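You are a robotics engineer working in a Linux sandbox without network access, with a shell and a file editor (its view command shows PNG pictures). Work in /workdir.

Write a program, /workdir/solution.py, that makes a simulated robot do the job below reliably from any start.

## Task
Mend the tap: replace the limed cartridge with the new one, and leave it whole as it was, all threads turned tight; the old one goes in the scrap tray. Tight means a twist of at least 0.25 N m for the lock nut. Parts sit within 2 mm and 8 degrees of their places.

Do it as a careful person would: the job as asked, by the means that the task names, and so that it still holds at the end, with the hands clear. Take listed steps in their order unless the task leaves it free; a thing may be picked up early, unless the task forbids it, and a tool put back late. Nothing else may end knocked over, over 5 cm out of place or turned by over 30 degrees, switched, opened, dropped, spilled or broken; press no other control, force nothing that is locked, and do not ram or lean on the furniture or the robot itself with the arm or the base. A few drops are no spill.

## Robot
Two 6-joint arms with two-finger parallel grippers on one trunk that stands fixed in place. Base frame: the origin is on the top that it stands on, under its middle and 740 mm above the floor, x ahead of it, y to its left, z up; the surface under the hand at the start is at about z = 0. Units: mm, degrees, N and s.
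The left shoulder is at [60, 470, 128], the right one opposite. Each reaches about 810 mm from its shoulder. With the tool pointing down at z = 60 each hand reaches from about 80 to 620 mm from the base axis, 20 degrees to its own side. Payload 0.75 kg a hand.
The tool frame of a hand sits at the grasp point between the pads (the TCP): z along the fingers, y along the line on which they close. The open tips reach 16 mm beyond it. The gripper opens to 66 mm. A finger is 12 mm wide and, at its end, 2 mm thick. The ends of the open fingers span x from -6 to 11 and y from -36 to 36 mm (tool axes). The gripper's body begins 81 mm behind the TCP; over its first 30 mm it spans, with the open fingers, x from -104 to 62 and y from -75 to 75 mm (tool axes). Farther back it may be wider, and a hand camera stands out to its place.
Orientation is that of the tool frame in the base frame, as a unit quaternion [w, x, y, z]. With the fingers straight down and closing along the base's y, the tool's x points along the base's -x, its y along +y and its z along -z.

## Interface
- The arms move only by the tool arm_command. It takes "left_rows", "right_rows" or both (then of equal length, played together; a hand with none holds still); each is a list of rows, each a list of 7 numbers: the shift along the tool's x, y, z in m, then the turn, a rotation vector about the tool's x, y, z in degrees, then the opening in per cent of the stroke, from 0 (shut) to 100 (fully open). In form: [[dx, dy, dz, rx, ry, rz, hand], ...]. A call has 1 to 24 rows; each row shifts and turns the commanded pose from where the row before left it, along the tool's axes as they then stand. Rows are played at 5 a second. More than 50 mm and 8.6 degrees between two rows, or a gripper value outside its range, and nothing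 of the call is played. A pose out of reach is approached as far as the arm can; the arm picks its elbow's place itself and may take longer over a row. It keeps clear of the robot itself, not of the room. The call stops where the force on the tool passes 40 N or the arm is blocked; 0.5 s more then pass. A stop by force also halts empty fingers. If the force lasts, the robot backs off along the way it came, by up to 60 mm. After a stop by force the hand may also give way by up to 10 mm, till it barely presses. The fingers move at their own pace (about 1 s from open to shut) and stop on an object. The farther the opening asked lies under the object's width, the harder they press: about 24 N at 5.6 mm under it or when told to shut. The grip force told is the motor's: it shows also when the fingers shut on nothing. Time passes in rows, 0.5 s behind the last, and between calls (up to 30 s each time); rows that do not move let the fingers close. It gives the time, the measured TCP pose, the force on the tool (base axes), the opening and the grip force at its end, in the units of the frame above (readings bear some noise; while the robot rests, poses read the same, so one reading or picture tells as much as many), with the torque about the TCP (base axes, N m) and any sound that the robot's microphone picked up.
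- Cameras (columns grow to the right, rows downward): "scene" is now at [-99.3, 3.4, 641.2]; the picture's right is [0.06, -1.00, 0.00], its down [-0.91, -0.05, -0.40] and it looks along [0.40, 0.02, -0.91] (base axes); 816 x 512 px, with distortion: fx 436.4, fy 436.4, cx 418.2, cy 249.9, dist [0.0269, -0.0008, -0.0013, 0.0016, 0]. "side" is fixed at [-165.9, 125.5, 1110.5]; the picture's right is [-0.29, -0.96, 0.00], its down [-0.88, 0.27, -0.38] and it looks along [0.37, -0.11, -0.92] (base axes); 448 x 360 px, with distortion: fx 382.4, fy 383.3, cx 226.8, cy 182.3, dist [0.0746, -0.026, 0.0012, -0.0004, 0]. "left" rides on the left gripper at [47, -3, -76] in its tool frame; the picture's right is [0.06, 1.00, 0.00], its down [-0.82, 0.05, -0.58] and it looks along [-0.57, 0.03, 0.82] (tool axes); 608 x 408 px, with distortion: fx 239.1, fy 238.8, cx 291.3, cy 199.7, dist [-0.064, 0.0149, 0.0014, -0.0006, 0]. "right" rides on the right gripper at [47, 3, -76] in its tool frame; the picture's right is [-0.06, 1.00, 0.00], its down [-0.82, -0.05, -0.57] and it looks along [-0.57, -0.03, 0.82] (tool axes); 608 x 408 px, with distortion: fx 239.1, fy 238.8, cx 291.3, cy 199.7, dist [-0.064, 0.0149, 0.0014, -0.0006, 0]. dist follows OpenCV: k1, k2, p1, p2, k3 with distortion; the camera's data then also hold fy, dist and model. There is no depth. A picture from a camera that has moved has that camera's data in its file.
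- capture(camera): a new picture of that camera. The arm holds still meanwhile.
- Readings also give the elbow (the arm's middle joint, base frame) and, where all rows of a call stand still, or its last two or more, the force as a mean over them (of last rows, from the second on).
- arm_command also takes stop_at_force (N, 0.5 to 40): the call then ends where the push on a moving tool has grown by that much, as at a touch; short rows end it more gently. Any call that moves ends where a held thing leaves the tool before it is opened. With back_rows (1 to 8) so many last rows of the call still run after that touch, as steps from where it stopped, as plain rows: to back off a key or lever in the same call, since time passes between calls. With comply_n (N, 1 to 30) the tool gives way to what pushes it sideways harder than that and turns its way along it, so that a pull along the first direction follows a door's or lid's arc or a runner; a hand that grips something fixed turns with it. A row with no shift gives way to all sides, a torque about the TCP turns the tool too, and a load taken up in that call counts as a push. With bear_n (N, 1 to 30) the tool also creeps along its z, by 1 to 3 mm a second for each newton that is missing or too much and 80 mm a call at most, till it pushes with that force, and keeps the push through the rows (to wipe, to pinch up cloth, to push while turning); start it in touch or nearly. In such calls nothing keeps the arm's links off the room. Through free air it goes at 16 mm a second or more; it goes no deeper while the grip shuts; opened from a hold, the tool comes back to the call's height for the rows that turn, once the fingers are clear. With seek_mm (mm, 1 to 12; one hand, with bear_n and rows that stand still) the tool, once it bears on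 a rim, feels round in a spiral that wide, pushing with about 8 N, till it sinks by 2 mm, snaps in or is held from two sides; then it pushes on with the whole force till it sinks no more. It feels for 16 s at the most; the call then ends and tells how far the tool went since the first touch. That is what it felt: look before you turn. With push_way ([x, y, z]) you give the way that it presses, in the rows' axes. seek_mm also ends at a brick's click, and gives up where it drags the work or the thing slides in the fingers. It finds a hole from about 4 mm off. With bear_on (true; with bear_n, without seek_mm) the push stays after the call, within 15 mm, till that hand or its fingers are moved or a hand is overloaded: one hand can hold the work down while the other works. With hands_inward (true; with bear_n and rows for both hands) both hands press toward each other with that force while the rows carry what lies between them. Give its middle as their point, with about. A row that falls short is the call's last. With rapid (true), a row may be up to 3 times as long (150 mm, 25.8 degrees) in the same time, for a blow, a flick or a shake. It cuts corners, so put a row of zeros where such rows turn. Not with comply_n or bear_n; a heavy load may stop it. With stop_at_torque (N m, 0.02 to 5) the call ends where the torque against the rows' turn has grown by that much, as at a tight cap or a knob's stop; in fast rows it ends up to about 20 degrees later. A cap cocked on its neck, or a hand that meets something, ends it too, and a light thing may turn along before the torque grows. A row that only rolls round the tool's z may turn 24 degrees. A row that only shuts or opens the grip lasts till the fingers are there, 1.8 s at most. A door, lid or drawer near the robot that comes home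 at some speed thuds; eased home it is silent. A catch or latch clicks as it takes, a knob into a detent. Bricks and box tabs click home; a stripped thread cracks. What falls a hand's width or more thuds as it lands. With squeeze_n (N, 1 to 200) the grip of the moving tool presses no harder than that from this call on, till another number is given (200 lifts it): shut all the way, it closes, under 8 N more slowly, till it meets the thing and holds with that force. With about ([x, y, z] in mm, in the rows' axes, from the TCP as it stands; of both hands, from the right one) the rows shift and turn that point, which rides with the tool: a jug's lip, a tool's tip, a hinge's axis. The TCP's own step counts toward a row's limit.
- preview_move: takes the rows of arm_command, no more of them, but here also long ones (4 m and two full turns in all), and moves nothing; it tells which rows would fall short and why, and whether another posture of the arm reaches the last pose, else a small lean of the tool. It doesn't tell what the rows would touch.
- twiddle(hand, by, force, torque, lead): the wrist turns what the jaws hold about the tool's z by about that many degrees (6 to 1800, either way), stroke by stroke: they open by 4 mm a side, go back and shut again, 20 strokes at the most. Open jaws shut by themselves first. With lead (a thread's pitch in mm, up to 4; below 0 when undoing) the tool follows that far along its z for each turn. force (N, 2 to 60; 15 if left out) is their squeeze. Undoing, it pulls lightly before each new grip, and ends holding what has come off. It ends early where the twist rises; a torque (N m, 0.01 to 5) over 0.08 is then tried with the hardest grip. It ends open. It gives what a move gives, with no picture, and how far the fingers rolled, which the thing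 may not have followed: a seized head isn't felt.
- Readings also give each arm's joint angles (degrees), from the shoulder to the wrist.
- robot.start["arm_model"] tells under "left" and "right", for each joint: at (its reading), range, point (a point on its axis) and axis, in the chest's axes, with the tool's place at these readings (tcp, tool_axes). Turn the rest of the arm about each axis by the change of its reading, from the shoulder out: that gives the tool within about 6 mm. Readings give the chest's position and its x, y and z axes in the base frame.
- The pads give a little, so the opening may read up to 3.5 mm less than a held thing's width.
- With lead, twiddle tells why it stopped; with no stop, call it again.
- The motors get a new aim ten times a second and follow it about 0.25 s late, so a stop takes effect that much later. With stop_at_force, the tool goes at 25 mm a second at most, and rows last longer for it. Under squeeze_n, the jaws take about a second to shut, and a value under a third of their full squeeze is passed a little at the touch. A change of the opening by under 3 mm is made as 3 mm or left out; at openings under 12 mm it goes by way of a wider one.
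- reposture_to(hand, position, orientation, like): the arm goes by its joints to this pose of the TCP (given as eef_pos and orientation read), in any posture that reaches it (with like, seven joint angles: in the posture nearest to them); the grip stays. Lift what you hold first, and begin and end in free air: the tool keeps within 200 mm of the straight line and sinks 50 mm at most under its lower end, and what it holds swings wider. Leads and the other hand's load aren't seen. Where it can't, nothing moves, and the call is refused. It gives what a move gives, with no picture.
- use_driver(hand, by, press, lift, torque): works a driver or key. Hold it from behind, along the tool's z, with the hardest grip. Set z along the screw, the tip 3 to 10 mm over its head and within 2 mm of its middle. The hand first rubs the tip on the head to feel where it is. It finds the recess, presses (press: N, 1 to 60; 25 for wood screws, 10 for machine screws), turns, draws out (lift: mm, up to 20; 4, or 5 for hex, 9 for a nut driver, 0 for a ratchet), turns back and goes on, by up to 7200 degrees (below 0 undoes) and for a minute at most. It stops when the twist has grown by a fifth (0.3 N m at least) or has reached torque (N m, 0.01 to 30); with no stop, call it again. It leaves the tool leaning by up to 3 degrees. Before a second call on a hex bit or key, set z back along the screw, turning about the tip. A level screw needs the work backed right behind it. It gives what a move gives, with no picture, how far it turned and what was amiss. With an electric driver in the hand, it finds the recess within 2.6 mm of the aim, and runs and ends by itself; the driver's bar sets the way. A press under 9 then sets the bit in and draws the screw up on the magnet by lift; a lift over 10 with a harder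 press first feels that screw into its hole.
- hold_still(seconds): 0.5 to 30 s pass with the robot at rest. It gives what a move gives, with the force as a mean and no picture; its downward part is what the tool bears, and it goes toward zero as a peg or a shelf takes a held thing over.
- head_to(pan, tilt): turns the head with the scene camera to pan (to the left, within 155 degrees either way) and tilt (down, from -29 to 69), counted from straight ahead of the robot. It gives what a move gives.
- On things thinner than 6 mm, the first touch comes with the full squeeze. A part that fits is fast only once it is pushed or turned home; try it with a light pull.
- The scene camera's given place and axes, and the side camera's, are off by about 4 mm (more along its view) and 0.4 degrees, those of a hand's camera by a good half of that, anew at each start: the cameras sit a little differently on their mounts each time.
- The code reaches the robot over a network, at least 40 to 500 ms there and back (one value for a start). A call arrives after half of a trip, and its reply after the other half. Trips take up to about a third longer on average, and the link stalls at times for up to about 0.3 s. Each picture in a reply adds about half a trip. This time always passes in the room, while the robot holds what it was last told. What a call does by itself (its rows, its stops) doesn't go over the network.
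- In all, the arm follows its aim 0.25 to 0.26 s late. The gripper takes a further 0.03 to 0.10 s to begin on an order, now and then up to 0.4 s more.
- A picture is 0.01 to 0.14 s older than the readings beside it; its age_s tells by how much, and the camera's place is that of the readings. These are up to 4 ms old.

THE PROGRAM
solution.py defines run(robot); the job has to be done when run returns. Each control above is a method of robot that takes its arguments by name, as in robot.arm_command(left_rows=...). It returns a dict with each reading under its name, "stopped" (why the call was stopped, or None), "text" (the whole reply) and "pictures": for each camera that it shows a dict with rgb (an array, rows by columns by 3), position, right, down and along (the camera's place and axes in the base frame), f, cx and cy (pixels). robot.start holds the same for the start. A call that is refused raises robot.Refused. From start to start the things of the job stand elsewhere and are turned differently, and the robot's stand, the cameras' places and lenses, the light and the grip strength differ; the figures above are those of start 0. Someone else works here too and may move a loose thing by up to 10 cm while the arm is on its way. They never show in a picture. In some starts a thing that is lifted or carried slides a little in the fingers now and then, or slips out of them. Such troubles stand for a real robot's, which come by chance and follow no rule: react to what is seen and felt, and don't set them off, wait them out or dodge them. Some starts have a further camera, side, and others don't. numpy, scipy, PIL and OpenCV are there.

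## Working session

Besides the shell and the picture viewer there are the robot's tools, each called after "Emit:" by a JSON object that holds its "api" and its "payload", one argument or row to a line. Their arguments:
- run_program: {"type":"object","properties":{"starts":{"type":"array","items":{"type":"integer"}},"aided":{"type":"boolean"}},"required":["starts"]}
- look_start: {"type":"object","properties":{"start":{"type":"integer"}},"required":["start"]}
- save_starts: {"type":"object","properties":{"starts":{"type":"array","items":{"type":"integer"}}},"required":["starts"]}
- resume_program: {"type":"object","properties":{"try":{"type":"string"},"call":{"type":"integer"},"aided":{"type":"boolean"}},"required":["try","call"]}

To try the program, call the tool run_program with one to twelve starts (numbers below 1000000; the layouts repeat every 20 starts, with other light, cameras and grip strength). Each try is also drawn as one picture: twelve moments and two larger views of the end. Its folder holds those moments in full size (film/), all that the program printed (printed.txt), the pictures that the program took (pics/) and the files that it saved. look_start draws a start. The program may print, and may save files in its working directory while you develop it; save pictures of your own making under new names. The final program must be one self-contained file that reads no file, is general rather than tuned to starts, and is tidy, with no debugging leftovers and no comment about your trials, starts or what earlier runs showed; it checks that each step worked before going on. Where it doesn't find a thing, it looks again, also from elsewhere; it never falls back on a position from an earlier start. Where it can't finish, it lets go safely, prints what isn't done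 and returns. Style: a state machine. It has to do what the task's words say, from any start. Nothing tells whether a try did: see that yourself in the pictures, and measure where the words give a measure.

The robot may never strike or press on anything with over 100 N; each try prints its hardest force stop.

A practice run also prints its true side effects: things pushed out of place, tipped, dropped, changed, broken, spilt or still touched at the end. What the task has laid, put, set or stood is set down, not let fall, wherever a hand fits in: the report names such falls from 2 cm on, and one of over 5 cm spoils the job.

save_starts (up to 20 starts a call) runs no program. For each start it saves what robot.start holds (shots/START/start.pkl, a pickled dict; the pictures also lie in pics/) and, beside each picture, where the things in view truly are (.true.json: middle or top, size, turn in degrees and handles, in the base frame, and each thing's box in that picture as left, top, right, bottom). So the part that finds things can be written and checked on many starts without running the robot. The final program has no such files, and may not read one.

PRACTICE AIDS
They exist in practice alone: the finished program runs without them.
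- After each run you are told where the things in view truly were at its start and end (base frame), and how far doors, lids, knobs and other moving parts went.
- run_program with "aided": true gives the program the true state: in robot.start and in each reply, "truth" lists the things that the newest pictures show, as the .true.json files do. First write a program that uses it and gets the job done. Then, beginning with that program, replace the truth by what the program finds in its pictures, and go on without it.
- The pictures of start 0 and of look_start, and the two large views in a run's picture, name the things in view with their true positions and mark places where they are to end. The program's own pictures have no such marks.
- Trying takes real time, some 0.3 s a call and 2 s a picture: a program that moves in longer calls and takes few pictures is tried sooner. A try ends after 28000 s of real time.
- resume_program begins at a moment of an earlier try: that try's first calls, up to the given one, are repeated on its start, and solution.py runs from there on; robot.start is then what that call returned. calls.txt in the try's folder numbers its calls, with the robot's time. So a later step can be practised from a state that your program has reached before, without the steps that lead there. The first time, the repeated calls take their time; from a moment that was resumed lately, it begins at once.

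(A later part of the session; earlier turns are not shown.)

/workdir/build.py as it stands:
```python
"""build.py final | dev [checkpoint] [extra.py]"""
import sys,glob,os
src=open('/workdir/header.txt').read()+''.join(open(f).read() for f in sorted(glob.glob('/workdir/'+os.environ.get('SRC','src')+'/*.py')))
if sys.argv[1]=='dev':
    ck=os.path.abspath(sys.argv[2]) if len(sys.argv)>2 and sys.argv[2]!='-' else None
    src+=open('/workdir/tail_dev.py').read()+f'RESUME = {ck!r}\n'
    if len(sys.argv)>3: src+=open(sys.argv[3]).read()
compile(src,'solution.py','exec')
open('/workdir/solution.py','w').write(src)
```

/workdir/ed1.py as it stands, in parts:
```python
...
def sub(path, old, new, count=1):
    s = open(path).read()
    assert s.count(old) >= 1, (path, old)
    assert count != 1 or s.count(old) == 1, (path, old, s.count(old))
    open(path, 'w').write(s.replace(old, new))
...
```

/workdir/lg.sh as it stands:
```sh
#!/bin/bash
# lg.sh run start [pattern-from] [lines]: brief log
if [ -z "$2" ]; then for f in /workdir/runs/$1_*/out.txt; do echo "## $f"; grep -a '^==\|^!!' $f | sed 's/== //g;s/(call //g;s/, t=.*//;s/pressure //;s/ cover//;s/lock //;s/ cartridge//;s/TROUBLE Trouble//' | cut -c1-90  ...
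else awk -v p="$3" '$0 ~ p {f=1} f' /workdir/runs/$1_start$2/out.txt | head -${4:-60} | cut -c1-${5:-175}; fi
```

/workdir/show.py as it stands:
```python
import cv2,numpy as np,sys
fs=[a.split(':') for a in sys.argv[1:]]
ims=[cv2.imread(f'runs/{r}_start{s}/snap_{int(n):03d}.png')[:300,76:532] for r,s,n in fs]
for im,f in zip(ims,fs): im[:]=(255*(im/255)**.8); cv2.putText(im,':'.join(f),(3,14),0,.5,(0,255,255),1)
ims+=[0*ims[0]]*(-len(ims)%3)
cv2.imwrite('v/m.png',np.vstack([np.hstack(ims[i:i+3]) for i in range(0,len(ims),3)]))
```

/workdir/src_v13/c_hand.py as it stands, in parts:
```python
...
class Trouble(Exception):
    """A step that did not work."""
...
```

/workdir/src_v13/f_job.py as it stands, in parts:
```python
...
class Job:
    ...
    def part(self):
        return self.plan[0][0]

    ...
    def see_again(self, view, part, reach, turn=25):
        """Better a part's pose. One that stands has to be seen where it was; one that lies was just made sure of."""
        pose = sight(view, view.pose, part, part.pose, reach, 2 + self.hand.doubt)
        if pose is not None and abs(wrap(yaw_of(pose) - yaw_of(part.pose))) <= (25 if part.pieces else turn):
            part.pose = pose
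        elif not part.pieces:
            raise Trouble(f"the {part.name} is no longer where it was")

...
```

```bash
cd /workdir && ./lg.sh 078 | grep -A1 801 | tail -1; ./lg.sh 078 801 '== fetch dome' 400 160 | sed 's/  */ /g;s/{.*//' | grep -v ' r2 \| l2 \|opening=66' | sed -n '131,300p' | grep -v 'sight_fallen\|identify None\| l[0-9]* \[' | head -70; python3 show.py 078:801:423 078:801:428 078:801:435 078:801:446 078:801:455 078:801:459
```

```text
look_round lever 0;survey lever 0;pull lever 26;park lever 34;pull dome 47;park dome 57;!! TROUBLE Slip the dome slipped;after_slip dome 61;search_table dome 64;unscrew nut 98;pull nut 145;park nut 155;pull ring 166;park ring 179;pull limed 190;scrap limed 199;fetch limed 212;scrap limed 231;check_tray limed 250;fetch new 256;fit new 276;inspect new 295;fetch ring 299;fit ring 320;inspect ring 333;square_stem ring 333;fetch nut 343;fit nut 362;tighten nut 374;fetch dome 417;!!  the dome is no longer where it was;recover dome 428;search_table dome 430;fetch dome 459;!!  the dome is no longer where it was;recover dome 469;search_table dome 471;fetch dome 494;!!  the dome is no longer where it was;recover dome 503;search_table dome 505;fetch dome 522;!!  the dome is no longer where it was;recover dome 531;search_table dome 533;fetch dome 550;!!  the dome is no longer where it was;recover dome 559;search_table dome 561;fetch dome 592;park dome 611;!!  the dome has yet to be stood up;recover dome 623;search_table dome 624;fetch dome 640;turn_over dome 657;fetch dome 703;fit dome 721;inspect dome 740;fetch lever 740;fit lever 759;inspect lever 774;finish  778;
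 sight_round dome cover: [-0.4 78. 0.5][-0. 0.] y-0.5 
 identify tipped 180/0 [-0.4 78. 0.5][0. 0.] y-0.5
 [522] LOOK dome cover=[-3.2 77.1 24. ]/165.0/t166
 sight_round dome cover: None 
 sight_round dome cover: [-0.8 78.2 1.2][0. -0.1] y-0.5 
 identify tipped 180/0 [-0.8 78.2 1.2][0. 0.] y-0.5
== fetch dome cover (call 522, t=1010)
 [526] LOOK dome cover=[-3.2 77.1 24. ]/165.0/t166
 sight_round dome cover: [-1.4 70.8 -6.7][0.1 0.2] y-0.5 
 [529] l8 sforce=12 [-2.7 74.5 68.8][3.5 -23.] y99.0 F=[ 1 -1 3] Mz=0.01 w=64.5 
 [531] LOOK dome cover=[-3.2 77.1 24. ]/165.0/t166
 sight_round dome cover: None 
!! TROUBLE Trouble the dome cover is no longer where it was
== recover dome cover (call 531, t=1036)
 [532] l1 opening=78.5 [-3.4 74.7 67.3][3.6 -23.] y99.0 F=[2 0 2] Mz=-0.03 w=64.5 
== search_table dome cover (call 533, t=1041)
 [538] LOOK dome cover=[-3.2 77.1 24. ]/165.0/t166
 sight_dots lever: [-118. 85.4 -0.4][0. 0.] y-0.8
 identify tipped 0/0 [-118. 85.4 -0.4][0. 0.] y-0.8
 [542] LOOK dome cover=[-3.2 77.1 24. ]/165.0/t166
 sight_dots lever: [-118.2 85.5 0.4][0. 0.] y1.4
 identify tipped 0/0 [-118.2 85.5 0.4][0. 0.] y1.4
 [546] LOOK dome cover=[-3.2 77.1 24. ]/165.0/t166
 sight_round dome cover: None 
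 sight_round dome cover: [-0.8 77.7 -0.][-0. 0.1] y-0.5 
 identify tipped 180/0 [-0.8 77.7 -0.][0. 0.] y-0.5
 [550] LOOK dome cover=[-3.2 77.1 24. ]/165.0/t166
 sight_round dome cover: None 
 sight_round dome cover: [0.4 80.4 0.6][0.1 0.1] y-0.5 
 identify tipped 180/0 [0.4 80.5 0.6][0. 0.] y-0.5
== fetch dome cover (call 550, t=1077)
 [554] LOOK dome cover=[-3.2 77.1 24. ]/165.0/t166
 sight_round dome cover: [-1.8 70.4 -7.][0. 0.2] y-0.5 
 [557] l8 sforce=12 [-4.6 74.7 68.1][3.5 -23.1] y99.3 F=[1 0 3] Mz=0.01 w=64.5 
 [559] LOOK dome cover=[-3.2 77.1 24. ]/165.0/t166
 sight_round dome cover: None 
!! TROUBLE Trouble the dome cover is no longer where it was
== recover dome cover (call 559, t=1103)
 [560] l1 opening=78.5 [-4.9 75. 67.7][3.5 -23.1] y99.3 F=[1 1 2] Mz=0.02 w=64.5 
== search_table dome cover (call 561, t=1108)
 [566] LOOK dome cover=[-3.2 77.1 24. ]/165.0/t166
 sight_dots lever: [-118.2 85.2 -0.3][0. 0.] y-0.2
 identify tipped 0/0 [-118.2 85.2 -0.3][0. 0.] y-0.2
 [570] LOOK dome cover=[-3.2 77.1 24. ]/165.0/t166
 sight_dots lever: [-118.5 85.7 -0.5][0. 0.] y-0.9
 identify tipped 0/0 [-118.5 85.7 -0.5][0. 0.] y-0.9
 [574] LOOK dome cover=[-3.2 77.1 24. ]/165.0/t166
 sight_round dome cover: [-17. 80.9 0.5][-0.1 -0.2] y-0.5 
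 sight_round dome cover: [-1.7 74.3 1.][0. 0.1] y-0.5 
 identify tipped 0/0 [-17. 80.9 0.5][0. 0.] y-0.5
 [578] LOOK dome cover=[-3.2 77.1 24. ]/165.0/t166
 sight_round dome cover: None 
 sight_round dome cover: [-0.7 78.5 1.4][-0. -0.1] y-0.5 
 [582] LOOK dome cover=[-3.2 77.1 24. ]/165.0/t166
 sight_round dome cover: None 
 sight_round dome cover: [-0.8 77.7 2.8][-0. 0.] y-0.5 
 [587] LOOK dome cover=[-3.2 77.1 24. ]/165.0/t166
 sight_round dome cover: None 
 sight_round dome cover: [-0.9 70.1 0.4][0. 0.1] y-0.5 
 identify tipped 180/0 [-0.9 70.1 0.4][0. 0.] y-0.5
 [592] LOOK dome cover=[-3.2 77.1 24. ]/165.0/t166
 sight_round dome cover: None 
 sight_round dome cover: [-1.3 70.4 -0.6][-0.1 0.1] y-0.5 
 identify tipped 180/0 [-1.3 70.5 -0.6][0. 0.] y-0.5
== fetch dome cover (call 592, t=1180)
 [596] LOOK dome cover=[-3.2 77.1 24. ]/165.0/t166
 sight_round dome cover: [-1.7 71. -7.3][0. 0.2] y-0.5 
 [599] l8 sforce=12 [-4.4 76.2 67.8][3.5 -23.1] y99.3 F=[1 0 2] Mz=-0.01 w=64.5 
 [601] LOOK dome cover=[-3.2 77.1 24. ]/165.0/t166
 sight_round dome cover: [1.4 78.3 -3.9][0. -0.] y-0.5 
```

View /workdir/v/m.png

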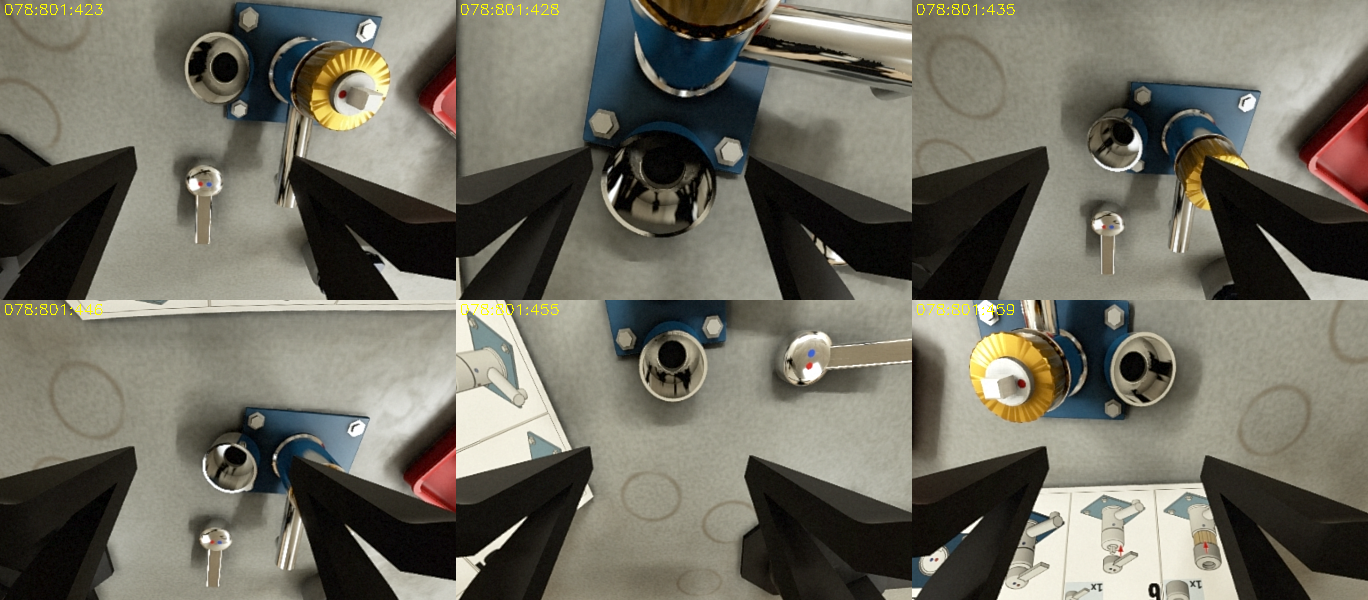

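```bash
cd /workdir && python3 - <<'EOF'
from ed1 import *
sub(J, '''one that lies was just made sure of."""''', '''a fallen one is too hard to see."""''')
sub(J, "        elif not part.pieces:\n            raise Trouble(f\"the {part.name} is no longer", "        elif not part.tipped:\n            raise Trouble(f\"the {part.name} is no longer")
EOF
grep -n -A7 "def see_again" src/f_job.py; cat x_any.py; python3 build.py dev - x_any.py
```

```text
441:    def see_again(self, view, part, reach, turn=25):
442-        """Better a part's pose. One that stands has to be seen where it was; a fallen one is too hard to see."""
443-        pose = sight(view, view.pose, part, part.pose, reach, 2 + self.hand.doubt)
444-        if pose is not None and abs(wrap(yaw_of(pose) - yaw_of(part.pose))) <= (25 if part.pieces else turn):
445-            part.pose = pose
446-        elif not part.tipped:
447-            raise Trouble(f"the {part.name} is no longer where it was")
448-
# practice only: lets chosen parts go at a random row of their way
import random
ANY = dict(rng=None, left={})
CARRIES = [('lever','table'),('dome cover','table'),('lock nut','table'),('pressure ring','table'),('limed cartridge','tray'),('new cartridge','tap'),('pressure ring','tap'),('lock nut','tap'),('dome cover','tap'),('lever','tap')]
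_send2 = Hand.send
def send2(h, rows, **o):
    if h.load is not None and JOB.plan and 'bear_n' not in o and 'opening' not in o:
        if ANY['rng'] is None:
            ANY['rng'] = rng = random.Random(int(JOB.axis[0, 3] * 1000) + SEED)
            if not RESUME: ANY['left'] = {c: rng.randint(1, 30) for c in rng.sample(CARRIES, COUNT)}
        key = (h.load.name, JOB.plan[0][1])
        if key in ANY['left']:
            k = ANY['left'][key]
            if k <= len(rows):
                del ANY['left'][key]; w = 100 * min(66, h.width + 5) / 66
                rs = [[*map(float, r), 0.0 if i < k else w] for i, r in enumerate(rows[:k + 2])][:22]
                h.read(h.robot.arm_command(**{f'{h.side}_rows': rs + [[0] * 6 + [w]] * 2}))
                h.lead = h.felt_lead(); log('!! DROP', h.load.name, pp(h.pose))
                raise Slip(f'dropped {key} at {rel(h.position).round()}')
            ANY['left'][key] -= len(rows)
    return _send2(h, rows, **o)
Hand.send = send2
SEED, COUNT = 0, 3
```

Emit:
{"api": "run_program", "payload": {
  "starts": [820,821,822,823,825,826,827,828,829,830,832,833],
  "aided": true
}}

```text
start 820: the program ran to its end; ended at 3905 s after 1953 calls; force stops 0; side effects: none; picture: runs/079_start820/film.png
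truly, at the start (base frame, mm): cartridge middle [274.0, 257.0, 40.0], turned 58.0 degrees; dome cover middle [238.0, 170.0, 95.0], turned -90.0 degrees; tap lever middle [204.0, 170.0, 132.0], turned -90.0 degrees; scrap tray top [226.0, -127.0, 4.0], turned -107.0 degrees; toilet roll middle [418.0, -450.0, 49.0], turned -11.0 degrees; leaflet middle [485.0, 219.0, 133.0], turned -103.0 degrees
truly, at the end (base frame, mm): cartridge middle [274.0, 257.0, 40.0], turned 58.0 degrees; pressure ring middle [287.0, 48.0, 5.0], turned -90.0 degrees; dome cover middle [338.0, 349.0, 19.0], turned -91.0 degrees; tap lever middle [195.0, 39.0, 17.0], turned -91.0 degrees; lock nut middle [72.0, 196.0, 15.0], turned -33.0 degrees; limed cartridge middle [244.0, 181.0, 102.0], turned -10.0 degrees; scrap tray top [226.0, -127.0, 4.0], turned -107.0 degrees; toilet roll middle [418.0, -450.0, 49.0], turned -11.0 degrees; leaflet middle [485.0, 219.0, 133.0], turned -103.0 degrees
The lever is on the table.
The dome cover is on the table.
The lock nut is on the table.
Setback: dropped ('pressure ring', 'table') at [  50. -121.  125.].
The pressure ring is on the table.
Setback: dropped ('limed cartridge', 'tray') at [ -2.   2. 183.].
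Setback: the limed cartridge is not to be found.
Setback: the limed cartridge is not to be found.
Setback: the limed cartridge is not to be found.
Setback: the limed cartridge is not to be found.
Setback: the limed cartridge is not to be found.
Setback: the limed cartridge is not to be found.
Setback: the limed cartridge is not to be found.
Setback: the limed cartridge is not to be found.
Setback: the limed cartridge is not to be found.
Setback: the limed cartridge is not to be found.
Setback: the limed cartridge is not to be found.
Not done: limed cartridge to the tray, new cartridge to the tap, pressure ring to the tap, lock nut to the tap, dome cover to the tap, lever to the tap.

start 821: the program ran to its end; ended at 1138 s after 630 calls; force stops 0; side effects: none; picture: runs/079_start821/film.png
truly, at the start (base frame, mm): cartridge middle [276.0, 255.0, 40.0], turned -128.0 degrees; dome cover middle [238.0, 120.0, 95.0], turned -90.0 degrees; tap lever middle [204.0, 120.0, 132.0], turned -90.0 degrees; scrap tray top [247.0, -105.0, 4.0], turned -116.0 degrees; toilet roll middle [418.0, -500.0, 49.0], turned -11.0 degrees; leaflet middle [469.0, 132.0, 133.0], turned -85.0 degrees; airer arm middle [498.0, -220.0, 6.0], turned 6.0 degrees
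truly, at the end (base frame, mm): cartridge middle [238.0, 120.0, 93.0], turned -89.0 degrees; dome cover middle [238.0, 119.0, 95.0], turned -91.0 degrees; tap lever middle [204.0, 119.0, 132.0], turned -89.0 degrees; limed cartridge middle [241.0, -105.0, 22.0], turned -91.0 degrees; scrap tray top [247.0, -105.0, 4.0], turned -116.0 degrees; toilet roll middle [418.0, -500.0, 49.0], turned -11.0 degrees; airer arm middle [498.0, -220.0, 6.0], turned 6.0 degrees; leaflet middle [469.0, 132.0, 133.0], turned -85.0 degrees
The lever is on the table.
The dome cover is on the table.
Setback: dropped ('lock nut', 'table') at [ -3.   2. 174.].
The lock nut is on the table.
The pressure ring is on the table.
Setback: dropped ('limed cartridge', 'tray') at [-92. -60.  98.].
The limed cartridge is in the tray.
The new cartridge is on the tap.
Setback: the pressure ring is no longer where it was.
The pressure ring is on the tap.
The lock nut is on the tap.
The dome cover is on the tap.
Setback: dropped ('lever', 'tap') at [  2.   0. 182.].
Setback: the lever has yet to be stood up.
The lever is on the tap.
The tap is mended.

start 822: the program ran to its end; ended at 1445 s after 808 calls; force stops 0; side effects: none; picture: runs/079_start822/film.png
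truly, at the start (base frame, mm): cartridge middle [270.0, 116.0, 40.0], turned -53.0 degrees; dome cover middle [388.0, 70.0, 95.0], turned -90.0 degrees; tap lever middle [354.0, 70.0, 132.0], turned -90.0 degrees; scrap tray top [255.0, -80.0, 4.0], turned -121.0 degrees; scrap tray middle [255.0, -80.0, 15.0], turned -121.0 degrees; leaflet middle [635.0, 14.0, 133.0], turned -91.0 degrees
truly, at the end (base frame, mm): cartridge middle [388.0, 70.0, 93.0], turned -89.0 degrees; dome cover middle [388.0, 70.0, 95.0], turned -90.0 degrees; tap lever middle [354.0, 70.0, 132.0], turned -89.0 degrees; limed cartridge middle [263.0, -81.0, 44.0], turned -90.0 degrees; scrap tray top [255.0, -80.0, 4.0], turned -121.0 degrees; toilet roll middle [568.0, -550.0, 49.0], turned -11.0 degrees
The lever is on the table.
The dome cover is on the table.
Setback: dropped ('lock nut', 'table') at [-30. 265. 181.].
The lock nut is on the table.
The pressure ring is on the table.
The limed cartridge is in the tray.
The new cartridge is on the tap.
Setback: dropped ('pressure ring', 'tap') at [-218.  113.  142.].
The pressure ring is on the tap.
Setback: dropped ('lock nut', 'tap') at [-14. 115. 182.].
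Setback: the lock nut has yet to be stood up.
Setback: the lock nut has yet to be stood up.
Setback: the lock nut has not stayed upright.
The lock nut is on the tap.
The dome cover is on the tap.
The lever is on the tap.
The tap is mended.

start 823: the program ran to its end; ended at 981 s after 534 calls; force stops 0; side effects: none; picture: runs/079_start823/film.png
truly, at the start (base frame, mm): cartridge middle [199.0, 155.0, 40.0], turned 49.0 degrees; dome cover middle [338.0, 120.0, 95.0], turned -90.0 degrees; tap lever middle [304.0, 120.0, 132.0], turned -90.0 degrees; scrap tray top [249.0, -147.0, 4.0], turned -61.0 degrees; scrap tray middle [249.0, -147.0, 15.0], turned -61.0 degrees; leaflet middle [564.0, 68.0, 133.0], turned -98.0 degrees
truly, at the end (base frame, mm): cartridge middle [338.0, 120.0, 93.0], turned -88.0 degrees; dome cover middle [337.0, 120.0, 95.0], turned -90.0 degrees; tap lever middle [304.0, 119.0, 132.0], turned -88.0 degrees; limed cartridge middle [252.0, -149.0, 44.0], turned -90.0 degrees; scrap tray top [249.0, -147.0, 4.0], turned -61.0 degrees; toilet roll middle [518.0, -500.0, 49.0], turned -11.0 degrees; scrap tray middle [249.0, -147.0, 15.0], turned -61.0 degrees
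The lever is on the table.
The dome cover is on the table.
Setback: dropped ('lock nut', 'table') at [  0.  -1. 119.].
The lock nut is on the table.
The pressure ring is on the table.
The limed cartridge is in the tray.
Setback: dropped ('new cartridge', 'tap') at [-138.   35.  181.].
The new cartridge is on the tap.
The pressure ring is on the tap.
Setback: dropped ('lock nut', 'tap') at [ 91. 192.  75.].
The lock nut is on the tap.
The dome cover is on the tap.
The lever is on the tap.
The tap is mended.

start 825: the program ran to its end; ended at 956 s after 541 calls; force stops 0; side effects: none; picture: runs/079_start825/film.png
truly, at the start (base frame, mm): cartridge middle [145.0, 218.0, 40.0], turned 123.0 degrees; dome cover middle [238.0, 170.0, 95.0], turned -90.0 degrees; tap lever middle [204.0, 170.0, 132.0], turned -90.0 degrees; scrap tray top [151.0, -110.0, 4.0], turned -93.0 degrees; toilet roll middle [418.0, -450.0, 49.0], turned -11.0 degrees; leaflet middle [468.0, 186.0, 133.0], turned -97.0 degrees
truly, at the end (base frame, mm): cartridge middle [238.0, 170.0, 93.0], turned -91.0 degrees; dome cover middle [238.0, 169.0, 95.0], turned -90.0 degrees; tap lever middle [204.0, 170.0, 132.0], turned -91.0 degrees; limed cartridge middle [153.0, -111.0, 44.0], turned -91.0 degrees; scrap tray top [151.0, -110.0, 4.0], turned -93.0 degrees; toilet roll middle [418.0, -450.0, 49.0], turned -11.0 degrees; leaflet middle [468.0, 186.0, 133.0], turned -97.0 degrees
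The lever is on the table.
Setback: dropped ('dome cover', 'table') at [ -1.  -0. 183.].
The dome cover is on the table.
Setback: dropped ('lock nut', 'table') at [ -82. -122.  104.].
The lock nut is on the table.
Setback: dropped ('pressure ring', 'table') at [ -1.  -1. 140.].
The pressure ring is on the table.
The limed cartridge is in the tray.
Setback: the new cartridge has to be taken anew.
The new cartridge is on the tap.
The pressure ring is on the tap.
The lock nut is on the tap.
The dome cover is on the tap.
The lever is on the tap.
The tap is mended.

start 826: the program ran to its end; ended at 984 s after 588 calls; force stops 0; side effects: none; picture: runs/079_start826/film.png
truly, at the start (base frame, mm): cartridge middle [94.0, 196.0, 40.0], turned -95.0 degrees; dome cover middle [188.0, 70.0, 95.0], turned -90.0 degrees; tap lever middle [154.0, 70.0, 132.0], turned -90.0 degrees; scrap tray top [91.0, -208.0, 4.0], turned -79.0 degrees; toilet roll middle [368.0, -550.0, 49.0], turned -11.0 degrees; leaflet middle [424.0, -1.0, 133.0], turned -81.0 degrees; airer arm middle [448.0, -270.0, 6.0], turned 6.0 degrees
truly, at the end (base frame, mm): cartridge middle [188.0, 70.0, 93.0], turned -90.0 degrees; dome cover middle [187.0, 70.0, 95.0], turned -91.0 degrees; tap lever middle [154.0, 70.0, 132.0], turned -90.0 degrees; limed cartridge middle [104.0, -202.0, 44.0], turned -94.0 degrees; scrap tray top [91.0, -208.0, 4.0], turned -79.0 degrees; toilet roll middle [368.0, -550.0, 49.0], turned -11.0 degrees; airer arm middle [448.0, -270.0, 6.0], turned 6.0 degrees; scrap tray middle [91.0, -208.0, 15.0], turned -79.0 degrees
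The lever is on the table.
Setback: dropped ('dome cover', 'table') at [ -2.   1. 174.].
The dome cover is on the table.
The lock nut is on the table.
The pressure ring is on the table.
The limed cartridge is in the tray.
The new cartridge is on the tap.
The pressure ring is on the tap.
Setback: dropped ('lock nut', 'tap') at [ 54. 127. 181.].
The lock nut is on the tap.
The dome cover is on the tap.
Setback: dropped ('lever', 'tap') at [  7.  28. 181.].
The lever is on the tap.
The tap is mended.

start 827: the program ran to its end; ended at 1796 s after 916 calls; force stops 0; side effects: mx limed was dropped, not set down; picture: runs/079_start827/film.png
truly, at the start (base frame, mm): cartridge middle [195.0, 272.0, 40.0], turned -146.0 degrees; dome cover middle [288.0, 120.0, 95.0], turned -90.0 degrees; tap lever middle [254.0, 120.0, 132.0], turned -90.0 degrees; scrap tray top [219.0, -97.0, 4.0], turned -109.0 degrees; toilet roll middle [468.0, -500.0, 49.0], turned -11.0 degrees; leaflet middle [523.0, 124.0, 133.0], turned -98.0 degrees
truly, at the end (base frame, mm): cartridge middle [195.0, 272.0, 40.0], turned -146.0 degrees; pressure ring middle [110.0, 175.0, 5.0], turned -90.0 degrees; dome cover middle [335.0, 359.0, 19.0], turned -91.0 degrees; tap lever middle [389.0, 257.0, 17.0], turned -98.0 degrees; lock nut middle [276.0, 250.0, 15.0], turned -40.0 degrees; limed cartridge middle [63.0, -1.0, 17.0], turned 161.0 degrees; scrap tray top [220.0, -99.0, 4.0], turned -109.0 degrees; toilet roll middle [468.0, -500.0, 49.0], turned -11.0 degrees; airer arm middle [548.0, -220.0, 6.0], turned 6.0 degrees
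Setback: dropped ('lever', 'table') at [ -1.   1. 157.].
Setback: the lever slipped.
The lever is on the table.
The dome cover is on the table.
The lock nut is on the table.
The pressure ring is on the table.
Setback: dropped ('limed cartridge', 'tray') at [-23. -15. 185.].
Setback: the limed cartridge is not to be found.
Setback: the limed cartridge is not to be found.
Setback: the fingers missed the limed cartridge.
Setback: the fingers missed the limed cartridge.
Setback: the fingers missed the limed cartridge.
Setback: the limed cartridge is not to be found.
Setback: the fingers missed the limed cartridge.
Setback: the fingers missed the limed cartridge.
Setback: the limed cartridge is not to be found.
Setback: the fingers missed the limed cartridge.
Setback: the fingers missed the limed cartridge.
Not done: limed cartridge to the tray, new cartridge to the tap, pressure ring to the tap, lock nut to the tap, dome cover to the tap, lever to the tap.

start 828: the program ran to its end; ended at 928 s after 557 calls; force stops 0; side effects: none; picture: runs/079_start828/film.png
truly, at the start (base frame, mm): cartridge middle [293.0, 163.0, 40.0], turned 29.0 degrees; dome cover middle [188.0, 70.0, 95.0], turned -90.0 degrees; tap lever middle [154.0, 70.0, 132.0], turned -90.0 degrees; scrap tray top [21.0, -180.0, 4.0], turned -129.0 degrees; leaflet middle [443.0, 102.0, 133.0], turned -90.0 degrees; airer arm middle [448.0, -270.0, 6.0], turned 6.0 degrees; scrap tray middle [21.0, -180.0, 15.0], turned -129.0 degrees
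truly, at the end (base frame, mm): cartridge middle [188.0, 70.0, 93.0], turned -90.0 degrees; dome cover middle [187.0, 69.0, 95.0], turned -155.0 degrees; tap lever middle [154.0, 70.0, 132.0], turned -90.0 degrees; limed cartridge middle [8.0, -190.0, 44.0], turned -83.0 degrees; scrap tray top [21.0, -180.0, 4.0], turned -129.0 degrees; toilet roll middle [368.0, -550.0, 49.0], turned -11.0 degrees; airer arm middle [448.0, -270.0, 6.0], turned 6.0 degrees; leaflet middle [443.0, 102.0, 133.0], turned -90.0 degrees
The lever is on the table.
Setback: dropped ('dome cover', 'table') at [ 72. 228. 182.].
The dome cover is on the table.
The lock nut is on the table.
The pressure ring is on the table.
Setback: the limed cartridge is no longer where it was.
The limed cartridge is in the tray.
The new cartridge is on the tap.
Setback: dropped ('pressure ring', 'tap') at [ -0.   0. 182.].
The pressure ring is on the tap.
The lock nut is on the tap.
The dome cover is on the tap.
Setback: dropped ('lever', 'tap') at [-32. 145. 105.].
The lever is on the tap.
The tap is mended.

start 829: the program ran to its end; ended at 1328 s after 702 calls; force stops 0; side effects: none; picture: runs/079_start829/film.png
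truly, at the start (base frame, mm): cartridge middle [340.0, 116.0, 40.0], turned 75.0 degrees; dome cover middle [238.0, 170.0, 95.0], turned -90.0 degrees; tap lever middle [204.0, 170.0, 132.0], turned -90.0 degrees; scrap tray top [231.0, -19.0, 4.0], turned -109.0 degrees; toilet roll middle [418.0, -450.0, 49.0], turned -11.0 degrees; leaflet middle [529.0, 116.0, 133.0], turned -87.0 degrees
truly, at the end (base frame, mm): cartridge middle [238.0, 170.0, 93.0], turned -89.0 degrees; dome cover middle [238.0, 171.0, 95.0], turned -90.0 degrees; tap lever middle [204.0, 169.0, 132.0], turned -89.0 degrees; limed cartridge middle [232.0, -18.0, 44.0], turned -90.0 degrees; scrap tray top [231.0, -19.0, 4.0], turned -109.0 degrees; toilet roll middle [418.0, -450.0, 49.0], turned -11.0 degrees
The lever is on the table.
The dome cover is on the table.
The lock nut is on the table.
The pressure ring is on the table.
Setback: dropped ('limed cartridge', 'tray') at [ -1.  -2. 158.].
The limed cartridge is in the tray.
Setback: dropped ('new cartridge', 'tap') at [104. -54.  84.].
Setback: the new cartridge has to be taken anew.
Setback: the new cartridge is not in its place.
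Setback: the new cartridge is not to be found.
The new cartridge is on the tap.
The pressure ring is on the tap.
The lock nut is on the tap.
The dome cover is on the tap.
Setback: dropped ('lever', 'tap') at [ 49. 145.  93.].
The lever is on the tap.
The tap is mended.

start 830: the program ran to its end; ended at 1210 s after 667 calls; force stops 0; side effects: none; picture: runs/079_start830/film.png
truly, at the start (base frame, mm): cartridge middle [240.0, 143.0, 40.0], turned 48.0 degrees; dome cover middle [338.0, 170.0, 95.0], turned -90.0 degrees; tap lever middle [304.0, 170.0, 132.0], turned -90.0 degrees; scrap tray top [167.0, -73.0, 4.0], turned -87.0 degrees; toilet roll middle [518.0, -450.0, 49.0], turned -11.0 degrees
truly, at the end (base frame, mm): cartridge middle [338.0, 170.0, 93.0], turned -90.0 degrees; dome cover middle [339.0, 170.0, 95.0], turned -90.0 degrees; tap lever middle [304.0, 170.0, 132.0], turned -90.0 degrees; limed cartridge middle [171.0, -71.0, 44.0], turned -91.0 degrees; scrap tray top [167.0, -73.0, 4.0], turned -87.0 degrees; toilet roll middle [518.0, -450.0, 49.0], turned -11.0 degrees
The lever is on the table.
The dome cover is on the table.
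The lock nut is on the table.
The pressure ring is on the table.
The limed cartridge is in the tray.
Setback: dropped ('new cartridge', 'tap') at [-99. -35. 104.].
Setback: the new cartridge has to be taken anew.
The new cartridge is on the tap.
Setback: dropped ('pressure ring', 'tap') at [-130.   87.  142.].
The pressure ring is on the tap.
The lock nut is on the tap.
The dome cover is on the tap.
Setback: dropped ('lever', 'tap') at [  0.   1. 166.].
Setback: the lever has yet to be stood up.
The lever is on the tap.
The tap is mended.

start 832: the program ran to its end; ended at 625 s after 371 calls; force stops 0; side effects: none; picture: runs/079_start832/film.png
truly, at the start (base frame, mm): cartridge middle [82.0, 215.0, 40.0], turned 89.0 degrees; dome cover middle [238.0, 120.0, 95.0], turned -90.0 degrees; tap lever middle [204.0, 120.0, 132.0], turned -90.0 degrees; scrap tray top [168.0, -110.0, 4.0], turned -97.0 degrees; toilet roll middle [418.0, -500.0, 49.0], turned -11.0 degrees; leaflet middle [507.0, 131.0, 133.0], turned -102.0 degrees; airer arm middle [498.0, -220.0, 6.0], turned 6.0 degrees
truly, at the end (base frame, mm): cartridge middle [82.0, 215.0, 40.0], turned 89.0 degrees; pressure ring middle [238.0, 121.0, 100.0], turned -101.0 degrees; dome cover middle [307.0, 272.0, 19.0], turned -79.0 degrees; tap lever middle [221.0, 264.0, 17.0], turned -90.0 degrees; lock nut middle [349.0, 373.0, 15.0], turned -34.0 degrees; limed cartridge middle [238.0, 120.0, 93.0], turned -91.0 degrees; scrap tray top [168.0, -110.0, 4.0], turned -97.0 degrees; toilet roll middle [418.0, -500.0, 49.0], turned -11.0 degrees; leaflet middle [507.0, 131.0, 133.0], turned -102.0 degrees; airer arm middle [498.0, -220.0, 6.0], turned 6.0 degrees
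The lever is on the table.
Setback: dropped ('dome cover', 'table') at [ 99. 206. 184.].
The dome cover is on the table.
The lock nut is on the table.
Setback: dropped ('pressure ring', 'table') at [ -1.   2. 142.].
Setback: the fingers missed the pressure ring.
Setback: the fingers missed the pressure ring.
The pressure ring is on the table.
Setback: the fingers missed the limed cartridge.
Setback: the fingers missed the limed cartridge.
Setback: the fingers missed the limed cartridge.
Setback: the fingers missed the limed cartridge.
Setback: the fingers missed the limed cartridge.
Setback: the fingers missed the limed cartridge.
Setback: the fingers missed the limed cartridge.
Setback: the fingers missed the limed cartridge.
Setback: the fingers missed the limed cartridge.
Setback: the fingers missed the limed cartridge.
Setback: the fingers missed the limed cartridge.
Setback: the fingers missed the limed cartridge.
Not done: limed cartridge to the tray, new cartridge to the tap, pressure ring to the tap, lock nut to the tap, dome cover to the tap, lever to the tap.

start 833: the program ran to its end; ended at 919 s after 519 calls; force stops 0; side effects: none; picture: runs/079_start833/film.png
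truly, at the start (base frame, mm): cartridge middle [221.0, 274.0, 40.0], turned -34.0 degrees; dome cover middle [338.0, 120.0, 95.0], turned -90.0 degrees; tap lever middle [304.0, 120.0, 132.0], turned -90.0 degrees; scrap tray top [172.0, -59.0, 4.0], turned -84.0 degrees; toilet roll middle [518.0, -500.0, 49.0], turned -11.0 degrees; leaflet middle [551.0, 73.0, 133.0], turned -93.0 degrees
truly, at the end (base frame, mm): cartridge middle [338.0, 120.0, 93.0], turned -90.0 degrees; dome cover middle [337.0, 120.0, 95.0], turned -91.0 degrees; tap lever middle [304.0, 120.0, 132.0], turned -90.0 degrees; limed cartridge middle [170.0, -59.0, 44.0], turned -86.0 degrees; scrap tray top [172.0, -59.0, 4.0], turned -84.0 degrees; toilet roll middle [518.0, -500.0, 49.0], turned -11.0 degrees
The lever is on the table.
Setback: dropped ('dome cover', 'table') at [-216.   60.   85.].
The dome cover is on the table.
The lock nut is on the table.
The pressure ring is on the table.
Setback: dropped ('limed cartridge', 'tray') at [ -3.   0. 183.].
The limed cartridge is in the tray.
The new cartridge is on the tap.
Setback: dropped ('pressure ring', 'tap') at [-155.  -13.   53.].
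The pressure ring is on the tap.
Setback: the lock nut is no longer where it was.
The lock nut is on the tap.
The dome cover is on the tap.
The lever is on the tap.
The tap is mended.
```

```bash
cd /workdir; ./lg.sh 079 832 'DROP pressure' 150 160 | sed 's/  */ /g;s/{.*//' | grep -v 'opening=66' | grep -v 'sight_fallen.*None' | head -100
```

```text
!! DROP pressure ring [-1.4 1.6 141.6][-0.5 0.8] y180.0
!! TROUBLE Slip dropped ('pressure ring', 'table') at [ -1. 2. 142.]
== after_slip pressure ring (call 138, t=238)
 [139] l1 opening=0 [-2.7 -1.8 142.9][-0.5 0.1] y179.8 F=[ 0 -2 0] Mz=0.0 w=12.9 
 [140] l1 opening=40 [-2.5 -1. 142.9][-0.4 0.4] y179.8 F=[-1 2 -1] Mz=0.04 w=39.9 
 [141] l6 [-2.1 -1.1 195.2][-0.6 0.7] y179.8 F=[ 0 -1 -4] Mz=-0.03 w=39.9 
== search_tap pressure ring (call 141, t=242)
== pull pressure ring (call 141, t=242)
 [142] l4 [-0.2 -1.3 160.2][0. -0.1] y179.6 F=[0 0 2] Mz=0.08 w=39.9 
 [144] LOOK pressure ring=[ 5.9 3.5 115. ]/-100.0/t29
 sight_dots limed cartridge: [6.2 -14.7 54.4][0. 0.] y-86.2
 [145] l1 opening=52 [0.3 -1. 159.1][0.1 -0.] y179.7 F=[ 0 -2 2] Mz=-0.04 w=52.1 
 [146] l1 [-1.9 1.3 147.6][0.1 0.1] y-179.8 F=[ 1 -1 2] Mz=-0.09 w=52.1 
 [147] l4 sforce=12 [-2.7 -0.2 121.3][-0.1 0.1] y180.0 F=[1 0 2] Mz=0.1 w=52.1 
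 [148] l2 [-2.5 -0.2 119.][0. -0.] y179.8 F=[ 1 -1 2] Mz=0.1 w=52.1 
 [149] l2 [-2.1 -0.7 116.1][0.2 -0.2] y179.7 F=[ 0 -1 3] Mz=0.1 w=52.1 
 [150] l2 [-1.6 -1.1 114.6][0.2 -0.3] y179.7 F=[0 0 3] Mz=0.09 w=52.1 
 [151] l1 opening=0 [0. 1.4 113.8][0.2 0.1] y179.9 F=[0 2 1] Mz=0.02 w=30.8 
!! TROUBLE Trouble the fingers missed the pressure ring
== recover pressure ring (call 151, t=253)
 [152] l1 opening=44.8 [0.3 0.1 113.9][0.4 -0.3] y179.9 F=[0 0 0] Mz=0.05 w=44.8 
 [153] l8 [0.2 0.2 179.6][0.2 -0.2] y179.9 F=[ 0 1 -3] Mz=0.04 w=44.8 
== pull pressure ring (call 153, t=257)
 [154] l3 [-0.1 0.3 159.][0.1 -0.] y-179.9 F=[1 0 2] Mz=-0.07 w=44.8 
 [156] LOOK pressure ring=[ 5.9 1.5 115. ]/-99.0/t21
 sight_dots limed cartridge: None
 [157] l1 opening=52 [-0.7 0.3 158.1][-0.1 0.] y-179.9 F=[-1 0 1] Mz=0.04 w=51.8 
 [158] l8 [-0.2 -0.9 151.1][-0. -0.2] y-135.4 F=[ 0 -1 2] Mz=-0.09 w=51.8 
 [159] l4 sforce=12 [-0.9 -0.8 120.3][0.2 0.2] y-134.8 F=[1 0 2] Mz=-0.08 w=51.8 
 [160] l2 [-2.1 -0.4 118.4][0. 0.2] y-134.8 F=[ 1 -2 3] Mz=-0.06 w=51.8 
 [161] l2 [-1.6 -1. 115.8][0. 0.2] y-134.8 F=[1 0 2] Mz=-0.03 w=51.8 
 [162] l2 [-2.1 -0.4 113.8][-0. 0.2] y-134.8 F=[1 0 2] Mz=-0.03 w=51.8 
 [163] l1 opening=0 [-2.6 -0.2 114.][-0.2 0.3] y-134.8 F=[-2 2 0] Mz=0.05 w=30.8 
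!! TROUBLE Trouble the fingers missed the pressure ring
== recover pressure ring (call 163, t=270)
 [164] l1 opening=44.8 [-1.9 0.2 114.1][0. 0.4] y-134.8 F=[ 0 -1 1] Mz=0.0 w=44.8 
 [165] l8 [-2.7 0.4 180.1][-0.3 0.4] y-134.7 F=[-1 0 -2] Mz=-0.02 w=44.8 
== search_table pressure ring (call 165, t=273)
 [167] l13 [55.5 143.1 183.1][-0.3 -0.7] y179.5 F=[ 4 -4 1] Mz=0.08 w=65.8 
 [169] LOOK pressure ring=[ 5.9 -0.5 100. ]/-97.0/t0
 sight_dots lever: [16.9 143.8 0.1][0. 0.] y-0.2
 identify tipped 0/0 [16.9 143.8 0.1][0. 0.] y-0.2
 [171] l13 [32. 180.4 182.3][0.2 -0.2] y-110.8 F=[ 3 -3 1] Mz=-0.07 w=65.8 
 [173] LOOK pressure ring=[ 5.9 -0.5 100. ]/-97.0/t0
 sight_dots lever: [16.6 144.4 0.2][0. 0.] y0.8
 identify tipped 0/0 [16.6 144.4 0.2][0. 0.] y0.8
 [175] l14 [109.1 152.9 180.1][-0.4 0.1] y-179.8 F=[-3 0 -2] Mz=0.06 w=65.8 
 [177] LOOK pressure ring=[ 5.9 -0.5 100. ]/-97.0/t0
 sight_round dome cover: [68.8 151.3 -2.9][-0. -0.1] y0.0 
 sight_round dome cover: None 
 identify tipped 0/0 [68.7 151.2 -2.9][0. 0.] y0.0
 [179] l15 [60.2 126.7 182.3][0.3 0.] y-109.8 F=[ 4 -3 2] Mz=-0.12 w=65.8 
 [181] LOOK pressure ring=[ 5.9 -0.5 100. ]/-97.0/t0
 sight_round dome cover: [70. 151.1 -0.6][-0. -0.1] y0.0 
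 sight_round dome cover: None 
 identify tipped 0/0 [69.9 151. -0.6][0. 0.] y0.0
 [183] l13 [145.4 271. 181.][-0.5 -0.4] y-149.9 F=[-4 0 -1] Mz=0.06 w=65.8 
 [185] LOOK pressure ring=[ 5.9 -0.5 100. ]/-97.0/t0
 sight_round lock nut: [110.7 251.8 -2.7][-0. -0.] y-0.1 
 sight_round lock nut: None 
 identify tipped 0/0 [110.7 251.7 -2.7][0. 0.] y-0.1
 [187] l10 [102.8 228.7 182.6][0.3 0.] y-110.2 F=[4 0 0] Mz=-0.11 w=65.8 
 [189] LOOK pressure ring=[ 5.9 -0.5 100. ]/-97.0/t0
 sight_round lock nut: [111.9 252. -1.7][0. -0.] y-0.1 
 sight_round lock nut: None 
 identify tipped 0/0 [111.9 252. -1.7][0. 0.] y-0.1
 [191] l11 [-115.5 88.2 179.2][0.8 0.6] y-179.9 F=[-1 3 -2] Mz=0.06 w=65.8 
 [193] LOOK
 sight_cartridge new cartridge: [-156.1 96.1 -0.7][-0.1 -0.5] y179.5 
 identify tipped 0/0 [-156.3 95.5 -0.7][0. 0.] y179.5
 [195] l15 [-165.8 70.9 179.2][0.2 0.5] y-110.2 F=[ 1 2 -1] Mz=-0.1 w=65.8 
 [197] LOOK pressure ring=[ 5.9 -0.5 100. ]/-97.0/t0
 sight_cartridge new cartridge: [-155.4 94.6 0.1][-0. 0.6] y179.4 
 identify tipped 0/0 [-155.4 95.3 0.][0. 0.] y179.4
 [199] l18 [39.5 0.4 179.4][-0.8 0.4] y180.0 F=[-3 6 -2] Mz=0.09 w=65.8 
 [201] LOOK pressure ring=[ 5.9 -0.5 100. ]/-97.0/t0
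 sight_round pressure ring: None 
 identify None
 [203] l13 [13.9 37.6 180.2][0.1 -0.2] y-110.1 F=[ 3 -4 1] Mz=-0.06 w=65.8 
 [205] LOOK pressure ring=[ 5.9 -0.5 100. ]/-97.0/t0
 sight_round pressure ring: None 
 identify None
 [206] l13 [76.2 349.6 286.1][-0.8 -1.] y-44.9 F=[-4 -1 -3] Mz=0.05 w=65.8 
 new_things [[-34, 172], [102, 290], [80, 200]]
 [209] l24 [20.7 209.8 203.7][-0.1 0.6] y-152.9 F=[0 0 2] Mz=0.12 w=65.8 
 [210] l7 [6.1 174.7 182.8][0.6 0.6] y179.7 F=[1 0 2] Mz=0.09 w=65.8 
 [212] LOOK pressure ring=[ 5.9 -0.5 100. ]/-97.0/t0
 sight_round pressure ring: None 
 identify None
 [214] l13 [-20.4 209.1 181.9][0.2 -0.1] y-110.3 F=[ 2 -3 2] Mz=-0.04 w=65.8 
 [216] LOOK pressure ring=[ 5.9 -0.5 100. ]/-97.0/t0
 sight_round pressure ring: None 
 sight_fallen pressure ring: [-28. 174.3 0.4][-0. -0.] y169.9 
 identify tipped 90/1 [-28. 174.3 0.4][0. 0.] y169.9
 [218] l24 [-31.5 204. 181.8][0.2 -0.1] y28.6 F=[ 4 -2 1] Mz=-0.08 w=65.8 
 [219] l15 [-37.4 199.9 181.9][0.1 -0.1] y109.9 F=[2 0 1] Mz=-0.05 w=65.8 
 [221] LOOK pressure ring=[ 5.9 -0.5 100. ]/-97.0/t0
 sight_round pressure ring: None 
 identify None
 [223] l20 [-1.7 173.9 179.1][-0.5 0.2] y0.2 F=[-3 2 -3] Mz=0.06 w=65.8 
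```

```bash
cd /workdir && ./lg.sh 079 820 'DROP limed' 24 160 | sed 's/  */ /g;s/{.*//' | grep -v 'opening=66'; echo; ./lg.sh 079 | grep -A1 827 | tail -1 | cut -c300-; sed -n 305,325p src/f_job.py
```

```text
!! DROP limed cartridge [-2.2 1.9 182.6][-0.3 0.1] y-179.9
!! TROUBLE Slip dropped ('limed cartridge', 'tray') at [ -2. 2. 183.]
== after_slip limed cartridge (call 169, t=304)
 [170] l1 opening=0 [-2.8 2.6 183.1][-0.6 0.3] y-179.9 F=[ 0 1 -1] Mz=0.04 w=0.0 
 [171] l1 opening=28.6 [-3.5 2.8 183.4][-0.8 0.3] y-179.8 F=[-2 3 -2] Mz=0.04 w=29.1 
 [172] l2 [-2.4 2. 195.8][-0.6 0.5] y-179.9 F=[ 0 0 -3] Mz=-0.02 w=29.1 
== search_tap limed cartridge (call 172, t=308)
 [174] l2 [1.4 0.5 198.][-0.1 -0.1] y-179.6 F=[-3 4 -2] Mz=0.08 w=66.0 
 [176] LOOK limed cartridge=[ 8. 10. 102.]/-10.0/t99
 sight_dots limed cartridge: None
 sight_cartridge limed cartridge: None 
== search_table limed cartridge (call 176, t=313)
 [178] l14 [-35.2 -300.4 181.9][4.7 -16.9] y179.7 F=[0 3 1] Mz=-0.09 w=66.0 
 [180] LOOK
 find_tray [-9.7 -297.4 0.][0. 0.] y72.0
 something_in False 
 [182] l15 [40. 3.2 176.2][-0.7 -0.5] y-179.2 F=[ 2 -5 0] Mz=0.05 w=66.0 
 [184] LOOK limed cartridge=[ 8. 10. 102.]/-10.0/t99
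 sight_cartridge limed cartridge: None 
 sight_fallen limed cartridge: None 
 identify None

 54;pull dome 62;park dome 71;unscrew nut 82;pull nut 123;park nut 131;pull ring 142;park ring 156;pull limed 167;scrap limed 176;!! DROP limed [-23.1 -14.6 184.8][0.2 0.2] y-137.3;!! TROUBLE Slip dropped ('limed', 'tray') at [-23. -15. 185.];after_slip limed 179;search_table limed 182;!!  the limed is not to be found;recover limed 316;search_tap limed 317;search_table limed 321;!!  the limed is not to be found;recover limed 441;search_tap limed 442;pull limed 446;!!  the fingers missed the limed;recover limed 453;pull limed 455;!!  the fingers missed the limed;recover limed 461;pull limed 463;!!  the fingers missed the limed;recover limed 470;search_table limed 472;!!  the limed is not to be found;recover limed 648;search_tap limed 649;pull limed 653;!!  the fingers missed the limed;recover limed 660;pull limed 662;!!  the fingers missed the limed;recover limed 669;search_table limed 671;!!  the limed is not to be found;recover limed 890;search_tap limed 891;pull limed 896;!!  the fingers missed the limed;recover limed 903;pull limed 905;!!  the fingers missed the limed;give_up limed 913;

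    def pull(self):
        """Lift a loose part off the tap. A round one that may hang askew is tried from another side each time."""
        hand, part = self.hand, self.part
        if part is self.ring and self.old.place == "tap":
            self.find_axis(self.old)
        pose = self.seated(part) if part.pose is None else part.pose
        if part.place == "loose on the tap" and not part.dots:
            poses = [pose @ turned((0, 0, 0), turn) for turn in (0, 45, -45, 90, -90)]
            poses = [each for each in poses if hand.reaches(each @ part.grasp())] or [pose]
            pose = poses[(self.failures - 1) % len(poses)]
        self.reach_round(part, pose @ part.grasp())
        self.close_on(part, pose)
        hand.load = part
        clear = shifted(hand.pose, (part.catch - pose[2, 3] + 8) * UP)
        if not hand.feel(clear, force=16, step=5):
            hand.load = None
            self.threaded |= part is self.nut
            raise Trouble(f"the {part.name} does not come off")
        if part is self.ring and self.came_along(self.old, hand.pose @ part.held @ inv(pose)):
            hand.bear(3, 36)
```

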